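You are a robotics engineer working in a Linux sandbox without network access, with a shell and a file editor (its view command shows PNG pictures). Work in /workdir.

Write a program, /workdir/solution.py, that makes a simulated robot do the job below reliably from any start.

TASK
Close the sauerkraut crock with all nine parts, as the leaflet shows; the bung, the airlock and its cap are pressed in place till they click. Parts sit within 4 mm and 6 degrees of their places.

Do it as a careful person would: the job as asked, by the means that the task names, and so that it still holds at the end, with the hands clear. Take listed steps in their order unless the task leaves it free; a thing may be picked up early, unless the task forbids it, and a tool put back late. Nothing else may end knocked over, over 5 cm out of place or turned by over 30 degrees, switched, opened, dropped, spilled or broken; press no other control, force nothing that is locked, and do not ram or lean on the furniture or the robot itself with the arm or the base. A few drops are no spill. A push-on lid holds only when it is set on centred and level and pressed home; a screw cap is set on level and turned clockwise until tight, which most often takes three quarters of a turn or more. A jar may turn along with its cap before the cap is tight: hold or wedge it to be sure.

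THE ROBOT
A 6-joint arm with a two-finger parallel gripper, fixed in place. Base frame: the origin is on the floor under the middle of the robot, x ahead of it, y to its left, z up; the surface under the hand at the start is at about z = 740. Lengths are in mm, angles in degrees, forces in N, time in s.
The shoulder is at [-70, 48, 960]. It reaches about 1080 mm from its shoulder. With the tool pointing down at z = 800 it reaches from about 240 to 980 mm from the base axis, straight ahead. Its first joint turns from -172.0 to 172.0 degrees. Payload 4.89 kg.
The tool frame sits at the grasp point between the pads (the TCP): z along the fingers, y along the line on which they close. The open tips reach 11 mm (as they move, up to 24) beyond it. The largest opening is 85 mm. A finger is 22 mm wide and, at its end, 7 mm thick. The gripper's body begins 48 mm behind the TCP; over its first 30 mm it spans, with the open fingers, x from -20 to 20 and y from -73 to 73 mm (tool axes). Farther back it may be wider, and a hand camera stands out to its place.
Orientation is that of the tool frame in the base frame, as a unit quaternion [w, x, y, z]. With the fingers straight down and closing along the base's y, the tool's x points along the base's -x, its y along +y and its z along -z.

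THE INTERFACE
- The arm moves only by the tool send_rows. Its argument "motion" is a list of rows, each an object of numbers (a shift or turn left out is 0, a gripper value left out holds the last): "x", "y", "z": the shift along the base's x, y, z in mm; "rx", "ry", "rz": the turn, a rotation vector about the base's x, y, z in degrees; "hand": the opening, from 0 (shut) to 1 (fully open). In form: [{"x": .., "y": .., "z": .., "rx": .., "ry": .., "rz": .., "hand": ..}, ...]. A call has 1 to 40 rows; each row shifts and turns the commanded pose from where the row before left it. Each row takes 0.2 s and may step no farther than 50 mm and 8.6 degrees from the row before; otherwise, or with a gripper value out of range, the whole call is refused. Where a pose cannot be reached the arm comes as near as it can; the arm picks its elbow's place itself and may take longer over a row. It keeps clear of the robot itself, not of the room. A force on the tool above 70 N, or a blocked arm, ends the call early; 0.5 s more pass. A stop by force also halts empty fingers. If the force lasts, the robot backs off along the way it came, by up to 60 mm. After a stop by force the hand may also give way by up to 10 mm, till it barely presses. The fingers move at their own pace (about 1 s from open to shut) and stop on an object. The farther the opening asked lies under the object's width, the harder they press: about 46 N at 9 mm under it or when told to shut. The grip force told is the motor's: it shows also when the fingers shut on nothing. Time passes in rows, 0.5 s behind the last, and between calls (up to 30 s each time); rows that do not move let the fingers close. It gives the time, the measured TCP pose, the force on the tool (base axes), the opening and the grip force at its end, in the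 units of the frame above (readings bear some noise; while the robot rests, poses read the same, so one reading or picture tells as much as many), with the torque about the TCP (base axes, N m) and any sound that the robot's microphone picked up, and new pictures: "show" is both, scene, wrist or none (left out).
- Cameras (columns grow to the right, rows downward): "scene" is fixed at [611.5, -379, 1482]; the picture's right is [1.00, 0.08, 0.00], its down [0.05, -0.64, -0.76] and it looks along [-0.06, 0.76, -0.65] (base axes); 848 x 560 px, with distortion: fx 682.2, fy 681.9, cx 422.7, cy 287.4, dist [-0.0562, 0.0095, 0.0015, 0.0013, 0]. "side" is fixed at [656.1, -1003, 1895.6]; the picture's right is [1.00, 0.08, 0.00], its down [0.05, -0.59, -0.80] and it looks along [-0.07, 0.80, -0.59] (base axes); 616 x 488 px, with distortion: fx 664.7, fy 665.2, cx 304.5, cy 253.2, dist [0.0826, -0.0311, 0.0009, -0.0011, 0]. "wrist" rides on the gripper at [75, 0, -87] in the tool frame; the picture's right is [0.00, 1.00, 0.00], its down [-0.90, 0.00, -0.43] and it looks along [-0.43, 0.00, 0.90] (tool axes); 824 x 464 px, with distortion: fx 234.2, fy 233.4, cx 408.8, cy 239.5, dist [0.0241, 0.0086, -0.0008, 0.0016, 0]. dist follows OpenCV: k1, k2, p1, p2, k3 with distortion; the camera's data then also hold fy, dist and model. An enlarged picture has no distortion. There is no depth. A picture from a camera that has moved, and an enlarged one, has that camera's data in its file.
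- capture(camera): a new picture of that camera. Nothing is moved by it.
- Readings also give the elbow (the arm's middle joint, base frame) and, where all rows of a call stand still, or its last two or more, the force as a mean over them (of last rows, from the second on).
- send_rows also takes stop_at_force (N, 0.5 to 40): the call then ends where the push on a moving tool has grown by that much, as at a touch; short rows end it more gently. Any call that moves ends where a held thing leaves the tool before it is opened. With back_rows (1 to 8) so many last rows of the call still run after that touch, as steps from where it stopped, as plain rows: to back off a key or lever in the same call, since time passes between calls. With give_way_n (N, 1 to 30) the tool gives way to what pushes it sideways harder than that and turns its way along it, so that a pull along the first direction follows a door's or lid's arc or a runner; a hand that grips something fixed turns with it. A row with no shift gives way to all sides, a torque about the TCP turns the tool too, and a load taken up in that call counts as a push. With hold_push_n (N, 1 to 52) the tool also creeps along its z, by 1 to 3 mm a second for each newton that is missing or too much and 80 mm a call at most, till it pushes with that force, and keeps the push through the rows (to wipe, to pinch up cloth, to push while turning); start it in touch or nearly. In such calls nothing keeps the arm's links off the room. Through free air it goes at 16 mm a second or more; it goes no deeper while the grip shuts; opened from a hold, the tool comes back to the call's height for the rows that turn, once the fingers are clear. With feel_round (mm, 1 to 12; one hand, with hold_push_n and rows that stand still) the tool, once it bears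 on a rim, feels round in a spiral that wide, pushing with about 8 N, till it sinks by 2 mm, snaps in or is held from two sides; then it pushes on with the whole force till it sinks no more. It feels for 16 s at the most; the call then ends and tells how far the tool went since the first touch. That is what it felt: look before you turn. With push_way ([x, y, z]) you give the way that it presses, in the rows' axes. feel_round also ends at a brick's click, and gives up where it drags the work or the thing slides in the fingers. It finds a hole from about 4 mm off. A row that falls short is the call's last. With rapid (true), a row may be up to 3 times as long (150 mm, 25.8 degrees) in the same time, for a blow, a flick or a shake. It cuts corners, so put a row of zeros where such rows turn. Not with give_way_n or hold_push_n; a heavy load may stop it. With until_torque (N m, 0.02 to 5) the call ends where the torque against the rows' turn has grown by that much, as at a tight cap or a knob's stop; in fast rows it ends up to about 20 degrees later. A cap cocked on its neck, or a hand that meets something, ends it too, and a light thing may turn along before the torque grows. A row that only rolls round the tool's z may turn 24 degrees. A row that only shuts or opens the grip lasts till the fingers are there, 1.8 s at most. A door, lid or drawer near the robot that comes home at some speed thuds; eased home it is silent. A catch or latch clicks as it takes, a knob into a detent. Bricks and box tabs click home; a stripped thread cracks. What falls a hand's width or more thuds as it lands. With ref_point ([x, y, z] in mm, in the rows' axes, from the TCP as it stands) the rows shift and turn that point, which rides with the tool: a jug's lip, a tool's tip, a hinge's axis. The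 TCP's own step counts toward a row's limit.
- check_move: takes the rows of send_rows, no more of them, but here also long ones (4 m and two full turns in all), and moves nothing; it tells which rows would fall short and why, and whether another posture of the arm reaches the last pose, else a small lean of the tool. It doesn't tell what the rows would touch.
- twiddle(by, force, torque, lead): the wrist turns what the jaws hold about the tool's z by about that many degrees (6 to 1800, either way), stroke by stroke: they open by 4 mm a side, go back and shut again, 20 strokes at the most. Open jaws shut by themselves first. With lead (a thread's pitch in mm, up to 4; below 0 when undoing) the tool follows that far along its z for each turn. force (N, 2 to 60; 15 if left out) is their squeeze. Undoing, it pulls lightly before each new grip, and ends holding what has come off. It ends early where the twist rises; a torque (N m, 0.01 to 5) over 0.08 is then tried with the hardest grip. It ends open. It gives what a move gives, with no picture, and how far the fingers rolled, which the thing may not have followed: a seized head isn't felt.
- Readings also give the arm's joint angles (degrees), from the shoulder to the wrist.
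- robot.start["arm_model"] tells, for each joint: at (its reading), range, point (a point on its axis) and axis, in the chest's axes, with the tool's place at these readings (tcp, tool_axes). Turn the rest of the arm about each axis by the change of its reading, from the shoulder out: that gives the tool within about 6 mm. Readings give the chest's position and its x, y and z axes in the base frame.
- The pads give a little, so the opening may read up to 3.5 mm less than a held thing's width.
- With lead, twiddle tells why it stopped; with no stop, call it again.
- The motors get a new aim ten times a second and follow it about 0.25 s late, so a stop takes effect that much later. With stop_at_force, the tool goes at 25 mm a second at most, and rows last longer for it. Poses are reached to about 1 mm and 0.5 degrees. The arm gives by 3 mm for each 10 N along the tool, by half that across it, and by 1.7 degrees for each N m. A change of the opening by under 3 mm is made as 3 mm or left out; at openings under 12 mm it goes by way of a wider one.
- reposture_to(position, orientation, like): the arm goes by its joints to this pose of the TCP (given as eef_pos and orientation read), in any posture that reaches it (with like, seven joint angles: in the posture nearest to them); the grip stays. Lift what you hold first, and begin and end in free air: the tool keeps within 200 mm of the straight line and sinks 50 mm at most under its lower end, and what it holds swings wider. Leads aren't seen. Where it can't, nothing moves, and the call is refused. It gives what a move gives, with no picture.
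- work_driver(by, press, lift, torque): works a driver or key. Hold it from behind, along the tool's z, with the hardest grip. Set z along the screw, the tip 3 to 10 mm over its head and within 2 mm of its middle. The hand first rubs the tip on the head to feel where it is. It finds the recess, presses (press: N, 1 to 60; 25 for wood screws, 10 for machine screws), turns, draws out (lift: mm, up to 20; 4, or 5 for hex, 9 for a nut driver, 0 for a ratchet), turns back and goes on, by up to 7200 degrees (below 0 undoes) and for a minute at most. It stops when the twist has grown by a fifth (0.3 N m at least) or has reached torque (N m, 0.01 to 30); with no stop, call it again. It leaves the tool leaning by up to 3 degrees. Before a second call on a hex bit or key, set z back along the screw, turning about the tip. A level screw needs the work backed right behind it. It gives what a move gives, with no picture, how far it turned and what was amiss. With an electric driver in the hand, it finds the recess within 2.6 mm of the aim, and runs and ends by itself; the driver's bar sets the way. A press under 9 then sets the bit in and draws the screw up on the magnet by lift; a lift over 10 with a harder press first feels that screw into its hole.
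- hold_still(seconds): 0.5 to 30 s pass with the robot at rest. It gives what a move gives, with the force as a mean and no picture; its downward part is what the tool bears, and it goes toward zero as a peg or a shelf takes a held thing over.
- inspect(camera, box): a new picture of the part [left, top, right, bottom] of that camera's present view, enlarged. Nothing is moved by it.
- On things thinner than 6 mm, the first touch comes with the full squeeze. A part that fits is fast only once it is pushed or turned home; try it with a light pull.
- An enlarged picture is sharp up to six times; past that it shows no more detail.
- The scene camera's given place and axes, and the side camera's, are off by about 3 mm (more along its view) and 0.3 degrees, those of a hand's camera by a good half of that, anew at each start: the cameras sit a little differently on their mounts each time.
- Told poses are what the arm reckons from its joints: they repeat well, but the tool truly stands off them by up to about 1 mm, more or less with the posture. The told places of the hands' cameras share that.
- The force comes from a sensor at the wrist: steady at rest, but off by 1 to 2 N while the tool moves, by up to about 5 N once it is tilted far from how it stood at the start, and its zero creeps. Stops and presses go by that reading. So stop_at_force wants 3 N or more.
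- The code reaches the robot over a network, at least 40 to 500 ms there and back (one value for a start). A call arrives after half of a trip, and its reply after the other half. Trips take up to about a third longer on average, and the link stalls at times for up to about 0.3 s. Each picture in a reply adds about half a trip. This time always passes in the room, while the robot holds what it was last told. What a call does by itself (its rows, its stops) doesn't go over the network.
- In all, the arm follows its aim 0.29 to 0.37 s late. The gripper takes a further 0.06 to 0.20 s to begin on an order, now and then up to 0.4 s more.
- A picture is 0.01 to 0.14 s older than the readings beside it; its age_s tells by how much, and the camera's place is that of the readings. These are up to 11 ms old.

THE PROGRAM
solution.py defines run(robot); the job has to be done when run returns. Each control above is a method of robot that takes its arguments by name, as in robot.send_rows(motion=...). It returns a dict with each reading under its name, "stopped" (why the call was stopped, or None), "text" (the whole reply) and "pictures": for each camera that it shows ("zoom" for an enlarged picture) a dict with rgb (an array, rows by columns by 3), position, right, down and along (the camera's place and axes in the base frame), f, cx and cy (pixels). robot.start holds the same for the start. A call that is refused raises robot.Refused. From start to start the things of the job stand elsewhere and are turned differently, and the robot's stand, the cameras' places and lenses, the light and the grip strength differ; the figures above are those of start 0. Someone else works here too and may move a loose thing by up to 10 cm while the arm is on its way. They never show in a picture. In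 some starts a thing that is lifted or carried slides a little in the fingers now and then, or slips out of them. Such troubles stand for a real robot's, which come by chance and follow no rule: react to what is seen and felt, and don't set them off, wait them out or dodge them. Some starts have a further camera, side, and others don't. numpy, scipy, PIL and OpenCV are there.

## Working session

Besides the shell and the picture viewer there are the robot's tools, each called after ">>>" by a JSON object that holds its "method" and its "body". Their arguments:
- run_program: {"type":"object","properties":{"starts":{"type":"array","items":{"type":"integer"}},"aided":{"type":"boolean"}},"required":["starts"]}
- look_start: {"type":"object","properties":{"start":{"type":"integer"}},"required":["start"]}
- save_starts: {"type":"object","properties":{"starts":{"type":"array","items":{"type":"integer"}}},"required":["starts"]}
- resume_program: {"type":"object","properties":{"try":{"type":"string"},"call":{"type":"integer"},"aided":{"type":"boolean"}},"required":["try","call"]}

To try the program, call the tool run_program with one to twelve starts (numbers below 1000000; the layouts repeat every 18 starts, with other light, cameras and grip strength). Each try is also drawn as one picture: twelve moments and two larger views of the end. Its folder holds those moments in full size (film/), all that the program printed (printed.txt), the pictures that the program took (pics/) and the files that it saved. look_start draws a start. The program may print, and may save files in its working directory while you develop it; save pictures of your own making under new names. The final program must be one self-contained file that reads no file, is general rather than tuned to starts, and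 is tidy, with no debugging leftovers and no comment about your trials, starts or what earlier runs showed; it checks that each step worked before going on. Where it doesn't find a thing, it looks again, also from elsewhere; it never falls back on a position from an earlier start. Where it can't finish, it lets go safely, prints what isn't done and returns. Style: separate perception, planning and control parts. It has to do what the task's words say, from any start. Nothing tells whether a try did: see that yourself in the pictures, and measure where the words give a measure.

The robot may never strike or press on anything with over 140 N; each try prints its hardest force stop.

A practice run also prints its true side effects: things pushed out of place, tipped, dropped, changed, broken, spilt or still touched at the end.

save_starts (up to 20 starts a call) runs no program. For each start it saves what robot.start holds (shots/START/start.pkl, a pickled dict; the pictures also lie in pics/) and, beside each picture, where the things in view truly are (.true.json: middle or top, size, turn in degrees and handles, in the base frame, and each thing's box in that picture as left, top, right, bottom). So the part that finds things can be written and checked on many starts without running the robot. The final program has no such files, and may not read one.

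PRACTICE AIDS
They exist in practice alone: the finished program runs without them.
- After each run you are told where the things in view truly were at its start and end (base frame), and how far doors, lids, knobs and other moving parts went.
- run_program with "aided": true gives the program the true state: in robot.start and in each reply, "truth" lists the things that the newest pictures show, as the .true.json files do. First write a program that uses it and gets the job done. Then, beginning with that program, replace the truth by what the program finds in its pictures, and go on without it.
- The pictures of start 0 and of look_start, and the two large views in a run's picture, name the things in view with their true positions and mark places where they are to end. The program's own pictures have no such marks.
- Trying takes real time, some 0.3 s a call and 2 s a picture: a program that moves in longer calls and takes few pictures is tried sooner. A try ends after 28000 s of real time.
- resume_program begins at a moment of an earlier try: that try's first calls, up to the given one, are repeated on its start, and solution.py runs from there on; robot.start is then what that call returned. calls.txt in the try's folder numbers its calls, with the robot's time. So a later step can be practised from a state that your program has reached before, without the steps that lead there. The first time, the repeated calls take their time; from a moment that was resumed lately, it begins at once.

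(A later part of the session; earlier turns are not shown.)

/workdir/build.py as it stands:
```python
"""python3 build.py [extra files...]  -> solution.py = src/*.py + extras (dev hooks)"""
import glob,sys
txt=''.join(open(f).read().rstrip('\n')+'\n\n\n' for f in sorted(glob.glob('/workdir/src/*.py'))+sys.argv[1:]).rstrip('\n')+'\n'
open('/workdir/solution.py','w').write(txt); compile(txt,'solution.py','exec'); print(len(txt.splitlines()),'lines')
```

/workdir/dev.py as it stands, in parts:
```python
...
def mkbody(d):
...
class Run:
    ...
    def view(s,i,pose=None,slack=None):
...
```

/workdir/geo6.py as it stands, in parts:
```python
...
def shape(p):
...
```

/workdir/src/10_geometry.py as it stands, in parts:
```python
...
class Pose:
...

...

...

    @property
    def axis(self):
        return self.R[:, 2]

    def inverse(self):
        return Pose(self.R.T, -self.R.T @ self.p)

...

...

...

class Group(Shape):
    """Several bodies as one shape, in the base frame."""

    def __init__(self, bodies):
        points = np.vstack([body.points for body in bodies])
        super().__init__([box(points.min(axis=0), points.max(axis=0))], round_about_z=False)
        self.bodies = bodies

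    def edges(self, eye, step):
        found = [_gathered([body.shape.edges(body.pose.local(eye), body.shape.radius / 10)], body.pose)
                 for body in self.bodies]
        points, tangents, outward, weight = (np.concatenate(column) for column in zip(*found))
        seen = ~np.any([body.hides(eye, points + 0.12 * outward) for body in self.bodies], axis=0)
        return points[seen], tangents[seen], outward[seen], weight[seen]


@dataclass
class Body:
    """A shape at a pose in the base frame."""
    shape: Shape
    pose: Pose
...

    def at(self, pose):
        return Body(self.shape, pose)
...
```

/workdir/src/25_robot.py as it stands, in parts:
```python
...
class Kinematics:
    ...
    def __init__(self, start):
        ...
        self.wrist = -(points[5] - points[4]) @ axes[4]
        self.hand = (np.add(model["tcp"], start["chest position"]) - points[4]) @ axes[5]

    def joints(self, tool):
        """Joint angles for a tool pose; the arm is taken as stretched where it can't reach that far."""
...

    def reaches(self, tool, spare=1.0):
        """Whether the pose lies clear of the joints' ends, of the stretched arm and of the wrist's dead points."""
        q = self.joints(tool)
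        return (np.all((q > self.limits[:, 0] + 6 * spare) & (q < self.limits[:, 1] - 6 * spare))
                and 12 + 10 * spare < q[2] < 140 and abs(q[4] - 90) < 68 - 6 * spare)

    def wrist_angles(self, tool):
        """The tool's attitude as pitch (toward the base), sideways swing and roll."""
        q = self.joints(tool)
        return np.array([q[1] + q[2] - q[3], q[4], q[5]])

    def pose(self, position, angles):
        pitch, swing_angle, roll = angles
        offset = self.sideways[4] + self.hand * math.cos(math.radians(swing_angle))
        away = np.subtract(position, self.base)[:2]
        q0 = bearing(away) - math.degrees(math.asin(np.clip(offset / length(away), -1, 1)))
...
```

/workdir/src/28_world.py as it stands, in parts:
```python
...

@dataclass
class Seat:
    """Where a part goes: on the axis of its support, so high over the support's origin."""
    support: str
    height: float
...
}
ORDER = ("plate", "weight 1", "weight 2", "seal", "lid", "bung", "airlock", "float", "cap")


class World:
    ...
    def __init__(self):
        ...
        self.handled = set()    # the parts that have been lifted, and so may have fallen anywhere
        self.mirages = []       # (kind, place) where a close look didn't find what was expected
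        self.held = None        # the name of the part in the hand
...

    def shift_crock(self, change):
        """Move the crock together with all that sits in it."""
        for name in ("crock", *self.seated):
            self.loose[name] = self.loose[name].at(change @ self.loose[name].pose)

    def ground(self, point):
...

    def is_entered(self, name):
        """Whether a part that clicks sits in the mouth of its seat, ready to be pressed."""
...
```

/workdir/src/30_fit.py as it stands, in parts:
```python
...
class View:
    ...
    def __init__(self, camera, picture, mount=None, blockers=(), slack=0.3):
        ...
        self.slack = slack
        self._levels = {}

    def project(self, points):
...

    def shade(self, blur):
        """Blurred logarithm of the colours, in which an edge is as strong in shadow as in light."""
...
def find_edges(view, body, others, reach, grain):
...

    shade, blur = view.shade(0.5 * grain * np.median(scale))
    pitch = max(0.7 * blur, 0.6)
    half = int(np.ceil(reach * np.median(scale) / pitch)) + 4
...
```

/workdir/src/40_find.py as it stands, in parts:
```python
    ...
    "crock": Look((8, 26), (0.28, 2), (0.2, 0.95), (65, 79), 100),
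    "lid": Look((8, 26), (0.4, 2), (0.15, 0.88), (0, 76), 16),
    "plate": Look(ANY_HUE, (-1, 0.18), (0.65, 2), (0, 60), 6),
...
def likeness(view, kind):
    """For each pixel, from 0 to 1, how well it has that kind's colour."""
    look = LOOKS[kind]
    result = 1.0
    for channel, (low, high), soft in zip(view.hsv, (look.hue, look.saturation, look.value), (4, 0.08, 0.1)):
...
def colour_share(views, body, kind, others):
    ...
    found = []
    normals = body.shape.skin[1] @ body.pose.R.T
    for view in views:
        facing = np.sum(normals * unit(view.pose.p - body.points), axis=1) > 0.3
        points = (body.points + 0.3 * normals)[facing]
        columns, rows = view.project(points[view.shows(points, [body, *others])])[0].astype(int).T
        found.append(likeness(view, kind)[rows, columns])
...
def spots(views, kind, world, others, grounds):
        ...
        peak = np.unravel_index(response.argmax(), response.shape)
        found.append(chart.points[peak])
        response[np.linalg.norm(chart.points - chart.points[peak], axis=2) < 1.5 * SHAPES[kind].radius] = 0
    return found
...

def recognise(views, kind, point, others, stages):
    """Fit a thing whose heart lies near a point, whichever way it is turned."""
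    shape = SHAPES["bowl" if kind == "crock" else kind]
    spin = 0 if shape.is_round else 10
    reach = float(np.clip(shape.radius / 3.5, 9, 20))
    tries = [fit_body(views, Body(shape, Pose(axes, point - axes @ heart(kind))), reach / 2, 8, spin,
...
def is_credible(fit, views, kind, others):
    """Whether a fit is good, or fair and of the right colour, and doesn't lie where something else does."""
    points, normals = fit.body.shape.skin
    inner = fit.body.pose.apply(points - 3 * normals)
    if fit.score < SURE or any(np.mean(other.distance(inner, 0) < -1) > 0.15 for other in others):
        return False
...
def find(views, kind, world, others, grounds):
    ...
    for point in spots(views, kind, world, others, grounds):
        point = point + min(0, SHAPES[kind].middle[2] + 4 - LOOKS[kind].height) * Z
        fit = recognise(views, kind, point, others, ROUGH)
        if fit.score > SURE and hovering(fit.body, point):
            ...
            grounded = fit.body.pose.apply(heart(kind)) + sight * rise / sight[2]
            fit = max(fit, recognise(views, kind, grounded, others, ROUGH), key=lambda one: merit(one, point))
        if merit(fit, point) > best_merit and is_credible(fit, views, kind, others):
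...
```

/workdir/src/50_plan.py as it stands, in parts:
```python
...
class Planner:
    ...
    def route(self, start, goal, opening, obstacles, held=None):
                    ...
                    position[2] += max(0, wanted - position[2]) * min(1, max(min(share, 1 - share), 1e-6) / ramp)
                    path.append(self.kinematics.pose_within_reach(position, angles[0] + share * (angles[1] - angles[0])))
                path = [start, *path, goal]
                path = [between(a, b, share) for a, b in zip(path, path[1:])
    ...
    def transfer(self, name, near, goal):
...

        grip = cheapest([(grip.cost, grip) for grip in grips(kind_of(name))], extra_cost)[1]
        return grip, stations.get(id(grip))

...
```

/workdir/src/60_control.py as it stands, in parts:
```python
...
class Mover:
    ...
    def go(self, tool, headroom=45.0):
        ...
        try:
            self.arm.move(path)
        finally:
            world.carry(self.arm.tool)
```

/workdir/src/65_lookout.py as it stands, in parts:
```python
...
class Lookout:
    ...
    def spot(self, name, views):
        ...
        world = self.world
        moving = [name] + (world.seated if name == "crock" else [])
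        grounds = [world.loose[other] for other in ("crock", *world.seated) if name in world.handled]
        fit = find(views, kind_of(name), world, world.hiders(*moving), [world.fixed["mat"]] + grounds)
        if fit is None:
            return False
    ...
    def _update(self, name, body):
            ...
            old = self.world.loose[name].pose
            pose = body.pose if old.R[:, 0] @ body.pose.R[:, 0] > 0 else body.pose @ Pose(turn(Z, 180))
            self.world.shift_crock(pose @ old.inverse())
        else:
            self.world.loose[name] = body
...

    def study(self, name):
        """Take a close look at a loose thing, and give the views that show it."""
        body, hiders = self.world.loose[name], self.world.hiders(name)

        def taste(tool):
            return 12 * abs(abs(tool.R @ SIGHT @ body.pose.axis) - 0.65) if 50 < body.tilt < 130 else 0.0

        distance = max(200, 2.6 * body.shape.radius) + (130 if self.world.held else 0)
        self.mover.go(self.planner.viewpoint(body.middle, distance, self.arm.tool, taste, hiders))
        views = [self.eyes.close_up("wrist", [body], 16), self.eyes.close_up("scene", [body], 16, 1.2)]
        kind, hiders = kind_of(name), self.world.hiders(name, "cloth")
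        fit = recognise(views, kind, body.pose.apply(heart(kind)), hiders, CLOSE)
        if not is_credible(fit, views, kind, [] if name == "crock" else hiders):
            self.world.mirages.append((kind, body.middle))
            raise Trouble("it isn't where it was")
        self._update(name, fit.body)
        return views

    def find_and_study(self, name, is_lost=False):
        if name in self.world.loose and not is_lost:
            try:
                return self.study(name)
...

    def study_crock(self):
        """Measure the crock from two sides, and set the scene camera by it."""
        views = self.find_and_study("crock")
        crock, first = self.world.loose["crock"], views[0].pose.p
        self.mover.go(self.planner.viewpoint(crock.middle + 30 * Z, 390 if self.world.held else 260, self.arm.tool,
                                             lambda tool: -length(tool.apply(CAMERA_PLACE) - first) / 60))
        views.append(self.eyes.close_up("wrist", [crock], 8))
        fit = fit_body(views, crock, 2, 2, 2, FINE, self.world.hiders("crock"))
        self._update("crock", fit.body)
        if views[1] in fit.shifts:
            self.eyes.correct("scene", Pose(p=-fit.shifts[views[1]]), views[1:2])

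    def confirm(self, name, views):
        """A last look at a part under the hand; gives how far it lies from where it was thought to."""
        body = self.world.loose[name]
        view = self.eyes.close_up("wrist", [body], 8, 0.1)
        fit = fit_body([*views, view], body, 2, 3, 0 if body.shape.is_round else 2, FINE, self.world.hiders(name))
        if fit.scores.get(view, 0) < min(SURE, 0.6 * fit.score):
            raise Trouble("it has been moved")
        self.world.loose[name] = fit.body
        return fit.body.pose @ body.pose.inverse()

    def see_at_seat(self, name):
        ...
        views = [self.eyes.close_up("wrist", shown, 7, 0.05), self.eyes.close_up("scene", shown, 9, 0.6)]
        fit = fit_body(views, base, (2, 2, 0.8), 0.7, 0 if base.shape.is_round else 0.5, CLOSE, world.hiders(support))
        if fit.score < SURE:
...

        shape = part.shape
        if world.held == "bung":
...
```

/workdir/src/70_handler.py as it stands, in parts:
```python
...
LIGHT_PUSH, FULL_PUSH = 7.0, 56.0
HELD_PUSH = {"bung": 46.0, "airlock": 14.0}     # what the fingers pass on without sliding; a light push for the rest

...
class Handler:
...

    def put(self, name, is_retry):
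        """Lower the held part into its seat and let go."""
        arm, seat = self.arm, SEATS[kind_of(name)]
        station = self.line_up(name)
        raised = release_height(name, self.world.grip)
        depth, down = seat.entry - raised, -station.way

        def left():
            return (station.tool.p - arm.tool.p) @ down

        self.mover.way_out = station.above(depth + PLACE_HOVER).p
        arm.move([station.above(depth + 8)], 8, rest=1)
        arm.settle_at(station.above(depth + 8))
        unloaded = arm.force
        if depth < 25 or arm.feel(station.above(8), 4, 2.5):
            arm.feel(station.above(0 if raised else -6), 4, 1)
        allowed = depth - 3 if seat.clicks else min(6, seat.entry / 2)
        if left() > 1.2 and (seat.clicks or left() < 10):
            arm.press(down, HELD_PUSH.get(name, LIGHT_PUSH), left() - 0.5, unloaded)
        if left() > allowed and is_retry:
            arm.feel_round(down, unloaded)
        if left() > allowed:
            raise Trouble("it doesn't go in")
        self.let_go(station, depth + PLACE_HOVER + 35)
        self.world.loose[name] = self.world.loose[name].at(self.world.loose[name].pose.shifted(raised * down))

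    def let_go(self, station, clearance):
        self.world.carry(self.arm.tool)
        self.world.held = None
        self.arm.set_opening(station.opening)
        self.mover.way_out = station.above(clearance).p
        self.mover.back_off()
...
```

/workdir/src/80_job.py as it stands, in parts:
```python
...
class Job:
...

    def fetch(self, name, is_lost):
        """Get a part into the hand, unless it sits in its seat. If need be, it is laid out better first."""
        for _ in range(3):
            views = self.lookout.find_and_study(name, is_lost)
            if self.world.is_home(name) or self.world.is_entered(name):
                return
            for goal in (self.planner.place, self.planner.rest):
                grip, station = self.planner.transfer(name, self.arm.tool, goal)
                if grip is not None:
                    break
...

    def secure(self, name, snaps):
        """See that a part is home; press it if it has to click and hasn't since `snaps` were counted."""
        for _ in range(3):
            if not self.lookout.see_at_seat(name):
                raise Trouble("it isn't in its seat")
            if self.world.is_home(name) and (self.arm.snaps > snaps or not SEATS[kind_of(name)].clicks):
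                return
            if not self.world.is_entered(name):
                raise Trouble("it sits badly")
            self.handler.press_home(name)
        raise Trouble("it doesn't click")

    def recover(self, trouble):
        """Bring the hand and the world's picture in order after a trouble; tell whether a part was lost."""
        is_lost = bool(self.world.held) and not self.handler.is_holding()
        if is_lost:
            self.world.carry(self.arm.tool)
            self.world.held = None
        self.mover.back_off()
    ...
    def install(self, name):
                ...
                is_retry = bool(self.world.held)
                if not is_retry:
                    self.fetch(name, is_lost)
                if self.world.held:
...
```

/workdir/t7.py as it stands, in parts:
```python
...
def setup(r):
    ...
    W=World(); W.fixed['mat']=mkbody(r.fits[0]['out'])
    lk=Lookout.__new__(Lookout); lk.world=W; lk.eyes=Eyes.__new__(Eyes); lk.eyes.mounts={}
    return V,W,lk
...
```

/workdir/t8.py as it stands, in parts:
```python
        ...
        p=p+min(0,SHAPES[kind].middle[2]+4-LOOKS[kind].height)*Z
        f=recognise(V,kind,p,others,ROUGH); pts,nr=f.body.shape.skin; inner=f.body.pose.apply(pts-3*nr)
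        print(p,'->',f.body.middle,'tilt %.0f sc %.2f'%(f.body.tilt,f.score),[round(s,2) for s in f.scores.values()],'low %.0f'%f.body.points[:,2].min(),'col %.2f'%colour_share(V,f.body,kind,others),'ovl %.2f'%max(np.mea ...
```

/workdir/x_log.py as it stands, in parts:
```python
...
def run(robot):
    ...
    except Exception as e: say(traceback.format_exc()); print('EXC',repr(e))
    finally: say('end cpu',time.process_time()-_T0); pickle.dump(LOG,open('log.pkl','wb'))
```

```bash
cd /workdir
python3 - <<'EOF'
def sub(p,old,new,cnt=1):
    s=open(p).read(); assert s.count(old)>=1,(p,old); open(p,'w').write(s.replace(old,new) if cnt==0 else s.replace(old,new,cnt))
def cut(p,a,b,new):
    s=open(p).read(); i=s.index(a); j=s.index(b,i) if b else len(s); open(p,'w').write(s[:i]+new+s[j:])
open('ed.py','w').write('''def sub(p,old,new):
    p='/workdir/src/'+p; s=open(p).read(); assert s.count(old)==1,(p,s.count(old),old); open(p,'w').write(s.replace(old,new))
def cut(p,a,b,new):
    p='/workdir/src/'+p; s=open(p).read(); assert s.count(a)==1,(p,s.count(a),a); i=s.index(a); j=s.index(b,i) if b else len(s); open(p,'w').write(s[:i]+new+s[j:])
''')
EOF
python3 - <<'EOF'
from ed import *
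cut('10_geometry.py','class Group(Shape):','@dataclass\nclass Body','''class Group(Shape):
    """Several bodies as one shape."""

    def __init__(self, bodies):
        self.bodies = bodies
        self.skin = np.vstack([body.points for body in bodies]), np.vstack([body.normals for body in bodies])
        super().__init__([box(self.skin[0].min(axis=0), self.skin[0].max(axis=0))], round_about_z=False)

    def edges(self, eye, step):
        found = [_gathered([body.shape.edges(body.pose.local(eye), step * body.shape.radius / self.radius)], body.pose)
                 for body in self.bodies]
        points, tangents, outward, weight = (np.concatenate(column) for column in zip(*found))
        seen = ~self.hides(eye, points + 0.12 * outward)
        return points[seen], tangents[seen], outward[seen], weight[seen]

    def hides(self, eye, points):
        return np.any([body.hides(eye, points) for body in self.bodies], axis=0)


''')
sub('10_geometry.py','''    def at(self, pose):''','''    @property
    def normals(self):
        return self.shape.skin[1] @ self.pose.R.T

    def at(self, pose):''')
sub('30_fit.py','''        self._levels = {}
''','')
cut('30_fit.py','    def shade(self, blur):','\n\n@dataclass\nclass Edges','''    @functools.lru_cache(maxsize=16)
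    def shade(self, blur):
        """Blurred logarithm of the colours, in which an edge is as strong in shadow as in light."""
        return cv2.log(cv2.GaussianBlur(self.rgb.astype(np.float32), (0, 0), blur) + 18)
''')
sub('30_fit.py','''    shade, blur = view.shade(0.5 * grain * np.median(scale))
''','''    blur = 2 ** (np.clip(round(2 * np.log2(0.5 * grain * np.median(scale))), -1, 6) / 2)
    shade = view.shade(blur)
''')
sub('25_robot.py','''        self.hand = (np.add(model["tcp"], start["chest position"]) - points[4]) @ axes[5]
''','''        self.hand = (np.add(model["tcp"], start["chest position"]) - points[4]) @ axes[5]
        self.barred = []    # joint angles that the robot wouldn't go to
''')
cut('25_robot.py','    def reaches(self','    def wrist_angles','''    def reaches(self, tool, spare=1.0):
        """Whether the pose lies clear of the joints' ends, the stretched arm, the wrist's dead points and the forearm."""
        q = self.joints(tool)
        return (np.all((q > self.limits[:, 0] + 6 * spare) & (q < self.limits[:, 1] - 6 * spare))
                and 12 + 10 * spare < q[2] < 140 and abs(q[4] - 90) < 68 - 6 * spare
                and (q[4] < 105 or self._room_at_forearm(tool) > 12 + 10 * spare)
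                and (spare < 1 or all(np.abs(q - barred).max() > 12 for barred in self.barred)))

    def _room_at_forearm(self, tool):
        elbow, wrist, radius = self.links(tool)[2]
        offsets, span = tool.apply(hand_points(FULL_OPENING)[0][::3]) - elbow, wrist - elbow
        nearest = np.clip(offsets @ span / (span @ span), 0, 1)[:, None] * span
        return np.linalg.norm(offsets - nearest, axis=1).min() - radius

''')
sub('28_world.py','''    def shift_crock(self, change):
        """Move the crock together with all that sits in it."""
        for name in ("crock", *self.seated):
            self.loose[name] = self.loose[name].at(change @ self.loose[name].pose)
''','''    def members(self, name):
        """The names of a thing and of all that sits in it."""
        return [name, *self.seated] if name == "crock" else [name]

    def assembly(self, crock=SHAPES["crock"]):
        """The crock and the parts in it as one body, in the crock's frame."""
        frame = self.loose["crock"].pose
        parts = [self.loose[name].at(frame.inverse() @ self.loose[name].pose) for name in self.seated]
        return Body(Group([Body(crock, Pose()), *parts]), frame)

    def move_crock(self, pose):
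        change = pose @ self.loose["crock"].pose.inverse()
        for name in self.members("crock"):
            self.loose[name] = self.loose[name].at(change @ self.loose[name].pose)
''')
EOF
grep -n "shift_crock\|\"crock\", \*" src/*.py
```

```text
src/50_plan.py:207:        under = ["table", "mat"] + (["crock", *self.world.seated] if self.world.is_on_crock(name) else [])
src/50_plan.py:221:        assembly = [self.world.loose[other] for other in ("crock", *self.world.seated)]
src/50_plan.py:222:        others = self.world.bodies(name, "crock", *self.world.seated)
src/50_plan.py:276:        obstacles = self.world.bodies(name, "crock", *self.world.seated)
src/65_lookout.py:68:        grounds = [world.loose[other] for other in ("crock", *world.seated) if name in world.handled]
src/65_lookout.py:79:            self.world.shift_crock(pose @ old.inverse())
src/65_lookout.py:155:        world.shift_crock(Pose(p=fit.body.middle - base.middle))
```

```bash
cd /workdir && python3 - <<'EOF'
from ed import *
cut('28_world.py','    def assembly(self','    def move_crock','''    def shell(self, crock="crock"):
        """The crock and the parts that close it as one body, in the crock's frame."""
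        frame = self.loose["crock"].pose
        parts = [self.loose[name].at(frame.inverse() @ self.loose[name].pose) for name in self.seated if name in COVERS]
        return Body(Group([Body(SHAPES[crock], Pose()), *parts]), frame)

''')
sub('28_world.py','''"float", "cap")
''','''"float", "cap")
COVERS = ("seal", "lid", "bung", "airlock")
''')
sub('28_world.py','''    def is_entered(self, name):''','''    def is_near_home(self, name):
        sideways, upward, _ = self.misplacement(name)
        return sideways < 12 and abs(upward) < 20

    def is_entered(self, name):''')
sub('28_world.py','''        self.mirages = []''','''        self.clicked = set()
        self.mirages = []''')
sub('40_find.py','''    "lid": Look(''','''    "covered crock": Look((8, 26), (0.4, 2), (0.15, 0.88), (0, 76), 120),
    "lid": Look(''')
sub('40_find.py','''    look = LOOKS[kind]
    chart = work_area''','''    look = LOOKS["covered crock" if kind == "crock" and "lid" in world.seated else kind]
    chart = work_area''')
sub('40_find.py','''        found.append(chart.points[peak])
''','''        found.append(chart.points[peak] + min(0, SHAPES[kind].middle[2] + 4 - look.height) * Z)
''')
sub('40_find.py','''        point = point + min(0, SHAPES[kind].middle[2] + 4 - LOOKS[kind].height) * Z
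''','')
sub('40_find.py','''def recognise(views, kind, point, others, stages):
    """Fit a thing whose heart lies near a point, whichever way it is turned."""
    shape = SHAPES["bowl" if kind == "crock" else kind]
    spin = 0 if shape.is_round else 10
''','''def recognise(views, kind, world, point, others, stages):
    """Fit a thing whose heart lies near a point, whichever way it is turned."""
    shape = SHAPES[kind] if kind != "crock" else world.shell("bowl").shape if world.seated else SHAPES["bowl"]
    spin = 10 if kind == "weight" else 0
''')
sub('40_find.py','recognise(views, kind, point, others, ROUGH)','recognise(views, kind, world, point, others, ROUGH)')
sub('40_find.py','recognise(views, kind, grounded, others, ROUGH)','recognise(views, kind, world, grounded, others, ROUGH)')
sub('40_find.py','''    normals = body.shape.skin[1] @ body.pose.R.T
    for view in views:
        facing = np.sum(normals * unit(view.pose.p - body.points), axis=1) > 0.3
        points = (body.points + 0.3 * normals)[facing]
''','''    for view in views:
        facing = np.sum(body.normals * unit(view.pose.p - body.points), axis=1) > 0.3
        points = (body.points + 0.3 * body.normals)[facing]
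''')
sub('40_find.py','''    points, normals = fit.body.shape.skin
    inner = fit.body.pose.apply(points - 3 * normals)
''','''    inner = fit.body.points - 3 * fit.body.normals
''')
sub('65_lookout.py','''        moving = [name] + (world.seated if name == "crock" else [])
        grounds = [world.loose[other] for other in ("crock", *world.seated) if name in world.handled]
        fit = find(views, kind_of(name), world, world.hiders(*moving), [world.fixed["mat"]] + grounds)
''','''        grounds = [world.loose[other] for other in world.members("crock") if name in world.handled]
        fit = find(views, kind_of(name), world, world.hiders(*world.members(name)), [world.fixed["mat"]] + grounds)
''')
sub('65_lookout.py','''            pose = body.pose if old.R[:, 0] @ body.pose.R[:, 0] > 0 else body.pose @ Pose(turn(Z, 180))
            self.world.shift_crock(pose @ old.inverse())
''','''            self.world.move_crock(body.pose @ Pose(turn(Z, 0 if old.R[:, 0] @ body.pose.R[:, 0] > 0 else 180)))
''')
cut('65_lookout.py','    def study(self','    def find_and_study','''    def study(self, name):
        """Take a close look at a loose thing, and give the views that show it."""
        world, kind = self.world, kind_of(name)
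        body = world.shell() if name == "crock" else world.loose[name]

        def taste(tool):
            return 12 * abs(abs(tool.R @ SIGHT @ body.pose.axis) - 0.65) if 50 < body.tilt < 130 else 0.0

        distance = max(200, 2.6 * world.loose[name].shape.radius) + (130 if world.held else 0)
        self.mover.go(self.planner.viewpoint(body.middle, distance, self.arm.tool, taste,
                                             world.hiders(*world.members(name))))
        views = [self.eyes.close_up("wrist", [body], 16), self.eyes.close_up("scene", [body], 16, 1.2)]
        hiders = world.hiders("cloth", *world.members(name))
        fit = recognise(views, kind, world, body.pose.apply(heart(kind)), hiders, CLOSE)
        if not is_credible(fit, views, kind, hiders):
            world.mirages.append((kind, world.loose[name].middle))
            raise Trouble("it isn't where it was")
        self._update(name, fit.body)
        return views

''')
cut('65_lookout.py','    def study_crock(self','    def confirm','''    def study_crock(self):
        """Measure the crock from two sides."""
        views = self.find_and_study("crock")
        shell, first = self.world.shell(), views[0].pose.p
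        self.mover.go(self.planner.viewpoint(shell.middle + 30 * Z, 390 if self.world.held else 260, self.arm.tool,
                                             lambda tool: -length(tool.apply(CAMERA_PLACE) - first) / 60))
        views.append(self.eyes.close_up("wrist", [shell], 8))
        self._measure_crock(views, 2, 2, 2)

    def _measure_crock(self, views, shift, tilt, spin):
        """Fit the crock with what closes it, and set the scene camera (the second view) by it."""
        world = self.world
        fit = fit_body(views, world.shell(), shift, tilt, spin, CLOSE, world.hiders(*world.members("crock")))
        if fit.score < SURE:
            raise CrockMoved("the crock isn't where it was")
        world.move_crock(fit.body.pose)
        if fit.scores.get(views[1], 0) > SURE:
            self.eyes.correct("scene", Pose(p=-fit.shifts[views[1]]), views[1:2])
            views[1].slack = 0.25

''')
cut('65_lookout.py','''        fit = fit_body(views, base, (2, 2, 0.8)''','''        shape = part.shape''','''        self._measure_crock(views, (2, 2, 0.8), 0.7, 0.5)
        if support != "crock":
            fit = fit_body(views, world.loose[support], 0.7, 0.7, 0, FINE, world.hiders(support))
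            if fit.score > 1.25 * SURE:
                world.loose[support] = fit.body

''')
sub('50_plan.py','(["crock", *self.world.seated] if self.world.is_on_crock(name) else [])','(self.world.members("crock") if self.world.is_on_crock(name) else [])')
sub('50_plan.py','for other in ("crock", *self.world.seated)]','for other in self.world.members("crock")]')
sub('50_plan.py','''        others = self.world.bodies(name, "crock", *self.world.seated)''','''        others = self.world.bodies(name, *self.world.members("crock"))''')
sub('50_plan.py','''        obstacles = self.world.bodies(name, "crock", *self.world.seated)''','''        obstacles = self.world.bodies(name, *self.world.members("crock"))''')
sub('50_plan.py','''                    path.append(self.kinematics.pose_within_reach(position, angles[0] + share * (angles[1] - angles[0])))
''','''                    attitude = angles[0] + share * (angles[1] - angles[0])
                    path.append(self.kinematics.pose_within_reach(position, attitude))
''')
sub('50_plan.py','''        grip = cheapest([(grip.cost, grip) for grip in grips(kind_of(name))], extra_cost)[1]
''','''        def distrust(grip):
            return sum((0.4 + (grip.cost == cost)) * (grip.width == width)
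                       for other, width, cost in self.world.slips if other == name)

        grip = cheapest([(grip.cost + distrust(grip), grip) for grip in grips(kind_of(name))], extra_cost)[1]
''')
sub('28_world.py','''        self.clicked = set()
''','''        self.clicked = set()
        self.slips = []         # (name, width, cost) of the grips out of which a part has slipped
''')
sub('60_control.py','''            self.arm.move(path)
        finally:''','''            self.arm.move(path)
        except Trouble as trouble:
            if "out of reach" in str(trouble):
                self.planner.kinematics.barred.append(self.planner.kinematics.joints(tool))
            raise
        finally:''')
sub('70_handler.py','HELD_PUSH = {"bung": 46.0, "airlock": 14.0}     # what the fingers pass on without sliding; a light push for the rest','HELD_PUSH = {"bung": 17.0, "airlock": 14.0}     # enough to make them stand in their seats; a light push for the rest')
cut('80_job.py','    def fetch(self','            for goal in','''    def fetch(self, name, is_lost):
        """Get a part into the hand, unless it sits in its seat. If need be, it is laid out better first."""
        world = self.world
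        for _ in range(3):
            views = self.lookout.find_and_study(name, is_lost)
            if world.is_near_home(name) and self.lookout.see_at_seat(name) and (
                    world.is_home(name) or world.is_entered(name)):
                return
''')
cut('80_job.py','    def secure(self','    def recover','''    def secure(self, name, snaps):
        """See that a part is home; press it if it has to click and hasn't since `snaps` were counted."""
        world, seat = self.world, SEATS[kind_of(name)]
        for presses in range(4):
            is_seen = self.lookout.see_at_seat(name)
            if seat.clicks and self.arm.snaps > snaps:
                if not (is_seen and world.is_home(name)):
                    world.loose[name] = Body(SHAPES[name], world.seats(name)[0])
                return
            if not is_seen:
                raise Trouble("it isn't in its seat")
            if world.is_home(name) and (not seat.clicks or presses == 3):
                return
            if not world.is_entered(name) or presses == 3:
                raise Trouble("it sits badly")
            self.handler.press_home(name)

''')
sub('80_job.py','''            self.world.carry(self.arm.tool)
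            self.world.held = None
''','''            self.world.carry(self.arm.tool)
            self.world.slips.append((self.world.held, self.world.grip.width, self.world.grip.cost))
            self.world.held = None
''')
sub('80_job.py','''                if not is_retry:
                    self.fetch''','''                has_clicked = SEATS[kind_of(name)].clicks and self.arm.snaps > snaps
                if not (is_retry or has_clicked):
                    self.fetch''')
sub('28_world.py','''        self.clicked = set()
''','')
EOF
sed -i 's/lk.eyes.mounts={}/lk.eyes.mounts={}/; s/recognise(V,kind,p,others,ROUGH)/recognise(V,kind,W,p,others,ROUGH)/; /p=p+min(0,SHAPES/d' t8.py
sed -i "s/finally: say('end cpu',time.process_time()-_T0)/finally: import resource; say('end cpu',time.process_time()-_T0,'MB',resource.getrusage(0).ru_maxrss\/\/1024)/" x_log.py
cat > t10.py <<'EOF'
"""replay see_at_seat calls offline: python3 t10.py RUNPREFIX..."""
from dev import *
import dev, multiprocessing as mp, types
def world_of(sn):
    W=World(); W.fixed.update({k:mkbody(v) for k,v in sn['fixed'].items()}); W.loose={k:mkbody(v) for k,v in sn['loose'].items()}; W.seated=list(sn['seated']); W.held=sn['held']
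    if sn['grip']: W.grip=Grip(Pose(*sn['grip'][0]),sn['grip'][1],0)
    return W
def one(d):
    r=Run(d); out=[d]
    for sn in r.L['snaps']:
        if sn['fn']!='see_at_seat': continue
        W=world_of(sn); ids=[i for i,l in enumerate(r.L['views']) if l['call']>sn['call']][:2]; V=[r.view(i) for i in ids]; it=iter(V)
        lk=Lookout.__new__(Lookout); lk.world=W; lk.eyes=Eyes.__new__(Eyes); lk.eyes.mounts={}; lk.eyes.close_up=lambda *a:next(it); lk.arm=types.SimpleNamespace(opening=sn['w'])
        fb=dev.fit_body; g=[]
        def fbb(v,b,*a,**k):
            f=fb(v,b,*a,**k); g.append('/'.join(f'{100*f.scores.get(x,0):.0f}' for x in v)); return f
        dev.fit_body=fbb; n=sn['args'][0]; t0=time.process_time()
        try: ok=lk.see_at_seat(n)
        except Trouble as e: ok='MOVED'
        dev.fit_body=fb
        out.append(f"{n[:2]}{'H' if W.held else ' '} {' '.join(g[:3])}"+('' if ok is True else f' {ok}')+('' if W.held else ' e%.1f,%.1f,%.0f'%W.misplacement(n)))
    return ' | '.join(out)
if __name__=='__main__':
    ds=[d[:-8] for a in sys.argv[1:] for d in sorted(glob.glob(f'runs/{a}*/log.pkl'))]
    with mp.Pool(2) as p:
        for s in p.imap(one,ds): print(s)
EOF
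export OMP_NUM_THREADS=1; time python3 t10.py 015_start18 015_start19 015_start25 015_start21
```

```text
runs/015_start18 | plH 72/64 59/64 | pl  63/66 49/78 50/78 e0.4,0.8,0 | weH 74/67 73/67 | we  67/73 59/73 58/73 e0.4,0.1,0 | weH 62/68 65/74 | we  62/70 54/76 54/74 e0.7,0.2,0 | we  68/70 62/81 69/73 e0.2,-0.6,0 | seH 53/60 52/58 | se  52/67 52/66 52/66 e0.3,-0.1,0 | liH 72/59 69/71 | li  69/67 69/78 69/78 e0.6,0.1,0 | buH 73/77 73/80 73/66 | bu  68/80 68/84 90/83 e0.2,-0.2,0 | aiH 77/75 84/79 76/69 | ai  82/72 0/69 83/75 e0.3,0.7,1 | ai  77/73 0/70 81/70 e0.3,-0.9,0 | flH 51/54 67/73 76/70 | fl  57/52 69/72 79/82 e0.7,0.8,0 | caH 47/53 77/78 77/71 | ca  68/56 86/86 84/80 e0.5,0.8,0 | ca  67/56 83/87 84/79 e0.6,-0.4,1
runs/015_start19 | plH 72/57 69/75 | pl  64/56 53/77 55/78 e0.9,-1.3,0 | weH 66/54 71/81 | we  66/58 63/82 62/82 e0.5,0.1,1 | weH 64/59 80/76 | we  67/57 70/78 70/76 e0.9,-0.7,1 | we  62/58 50/81 51/81 e0.5,0.0,1 | seH 61/61 51/49 | se  60/66 55/61 55/61 e0.6,0.2,0 | liH 48/62 69/69 | li  53/71 71/73 70/73 e0.2,0.5,0 | buH 82/71 82/71 75/69 | bu  74/73 74/75 86/79 e0.8,4.8,3 | bu  82/71 82/74 84/72 e0.1,-0.2,0 | aiH 86/74 73/73 63/64 | ai  96/72 0/63 64/68 e0.4,0.5,0 | ai  79/70 0/56 85/69 e0.1,-0.6,1 | ai  84/70 0/69 84/67 e0.6,-0.3,0 | flH 59/61 82/70 77/76 | fl  63/61 90/75 80/78 e1.1,0.6,0 | caH 52/60 88/75 77/71 | ca  70/65 93/97 81/72 e0.6,0.9,0 | ca  68/60 93/97 81/71 e0.0,-0.3,1
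runs/015_start25 | plH 69/60 65/64 | pl  62/62 57/72 57/72 e0.7,-0.9,0 | weH 72/62 69/78 | we  68/63 67/75 68/74 e0.9,0.3,0 | weH 64/59 67/80 | we  63/61 58/84 58/84 e0.4,-0.4,0 | we  62/62 73/71 50/78 e0.6,-1.7,2 | seH 62/61 50/56 | se  63/68 57/67 57/67 e0.1,0.2,0 | liH 40/57 68/63 | liH 35/59 70/63 | li  69/67 70/79 70/79 e0.3,-0.2,1 | buH 76/76 76/79 71/50 | bu  69/76 70/81 87/70 e0.3,-0.5,0 | aiH 63/60 66/65 73/71 | ai  70/68 72/52 77/82 e0.3,1.1,1 | ai  79/75 83/82 79/75 e0.7,-0.7,0 | aiH 9/8 MOVED | aiH 9/8 MOVED | aiH 9/10 MOVED | aiH 10/9 MOVED
runs/015_start21 | plH 74/53 75/82 | pl  73/51 61/60 61/60 e0.4,0.2,0 | weH 70/58 74/57 | we  70/56 66/72 66/72 e0.2,-0.3,0 | weH 70/53 73/73 | we  74/56 72/72 73/72 e0.3,-0.2,1 | we  70/55 76/54 78/53 e0.4,-0.9,0 | seH 70/53 54/51 | se  65/56 63/59 63/59 e0.5,0.0,0 | liH 65/61 78/66 | li  80/60 80/68 80/68 e0.7,-0.0,0 | buH 85/67 85/69 81/70 | bu  69/67 69/69 93/76 e0.1,4.9,0 | bu  84/63 84/65 90/75 e0.2,-0.2,0 | aiH 84/66 84/74 74/70 | ai  87/70 87/81 81/72 e0.7,0.8,0 | ai  77/67 79/85 84/80 e0.4,-1.0,0 | flH 67/66 74/82 74/52 | fl  72/66 81/86 82/73 e0.7,0.4,0 | caH 69/61 90/90 82/54 | ca  76/61 91/94 81/74 e0.2,0.5,0 | ca  74/63 96/95 80/73 e0.3,-0.8,1
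real	0m15.588s
user	0m27.296s
sys	0m0.501s
```

```bash
cd /workdir && python3 - <<'EOF'
from ed import *
cut('70_handler.py','    def put(self','    def let_go','''    def put(self, name, is_retry):
        """Lower the held part into its seat and let go."""
        arm, seat = self.arm, SEATS[kind_of(name)]
        station = self.line_up(name)
        raised = release_height(name, self.world.grip)
        depth, down, snaps = seat.entry - raised, -station.way, arm.snaps

        def left():
            return (station.tool.p - arm.tool.p) @ down

        self.mover.way_out = station.above(depth + PLACE_HOVER).p
        arm.move([station.above(depth + 8)], 8, rest=1)
        arm.settle_at(station.above(depth + 8))
        unloaded = arm.force
        if depth < 25 or arm.feel(station.above(8), 4, 2.5):
            arm.feel(station.above(0 if raised else -6), 4, 1)
        allowed = depth - 3 if seat.clicks else min(6, seat.entry / 2)
        if left() > 1.2 and (seat.clicks or left() < 10):
            arm.press(down, HELD_PUSH.get(name, LIGHT_PUSH), left() - 0.5, unloaded)
        if left() > allowed and is_retry and arm.snaps == snaps:
            arm.feel_round(down, unloaded)
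        if left() > 2 and arm.snaps > snaps:    # the jolt of the click has made the arm back off, lid and all
            arm.feel(station.above(-2), 4, 1)
        elif left() > allowed:
            raise Trouble("it doesn't go in")
        self.let_go(station, depth + PLACE_HOVER + 35)
        self.world.loose[name] = self.world.loose[name].at(self.world.loose[name].pose.shifted(raised * down))

''')
EOF
python3 build.py x_log.py
```

```text
2155 lines
```

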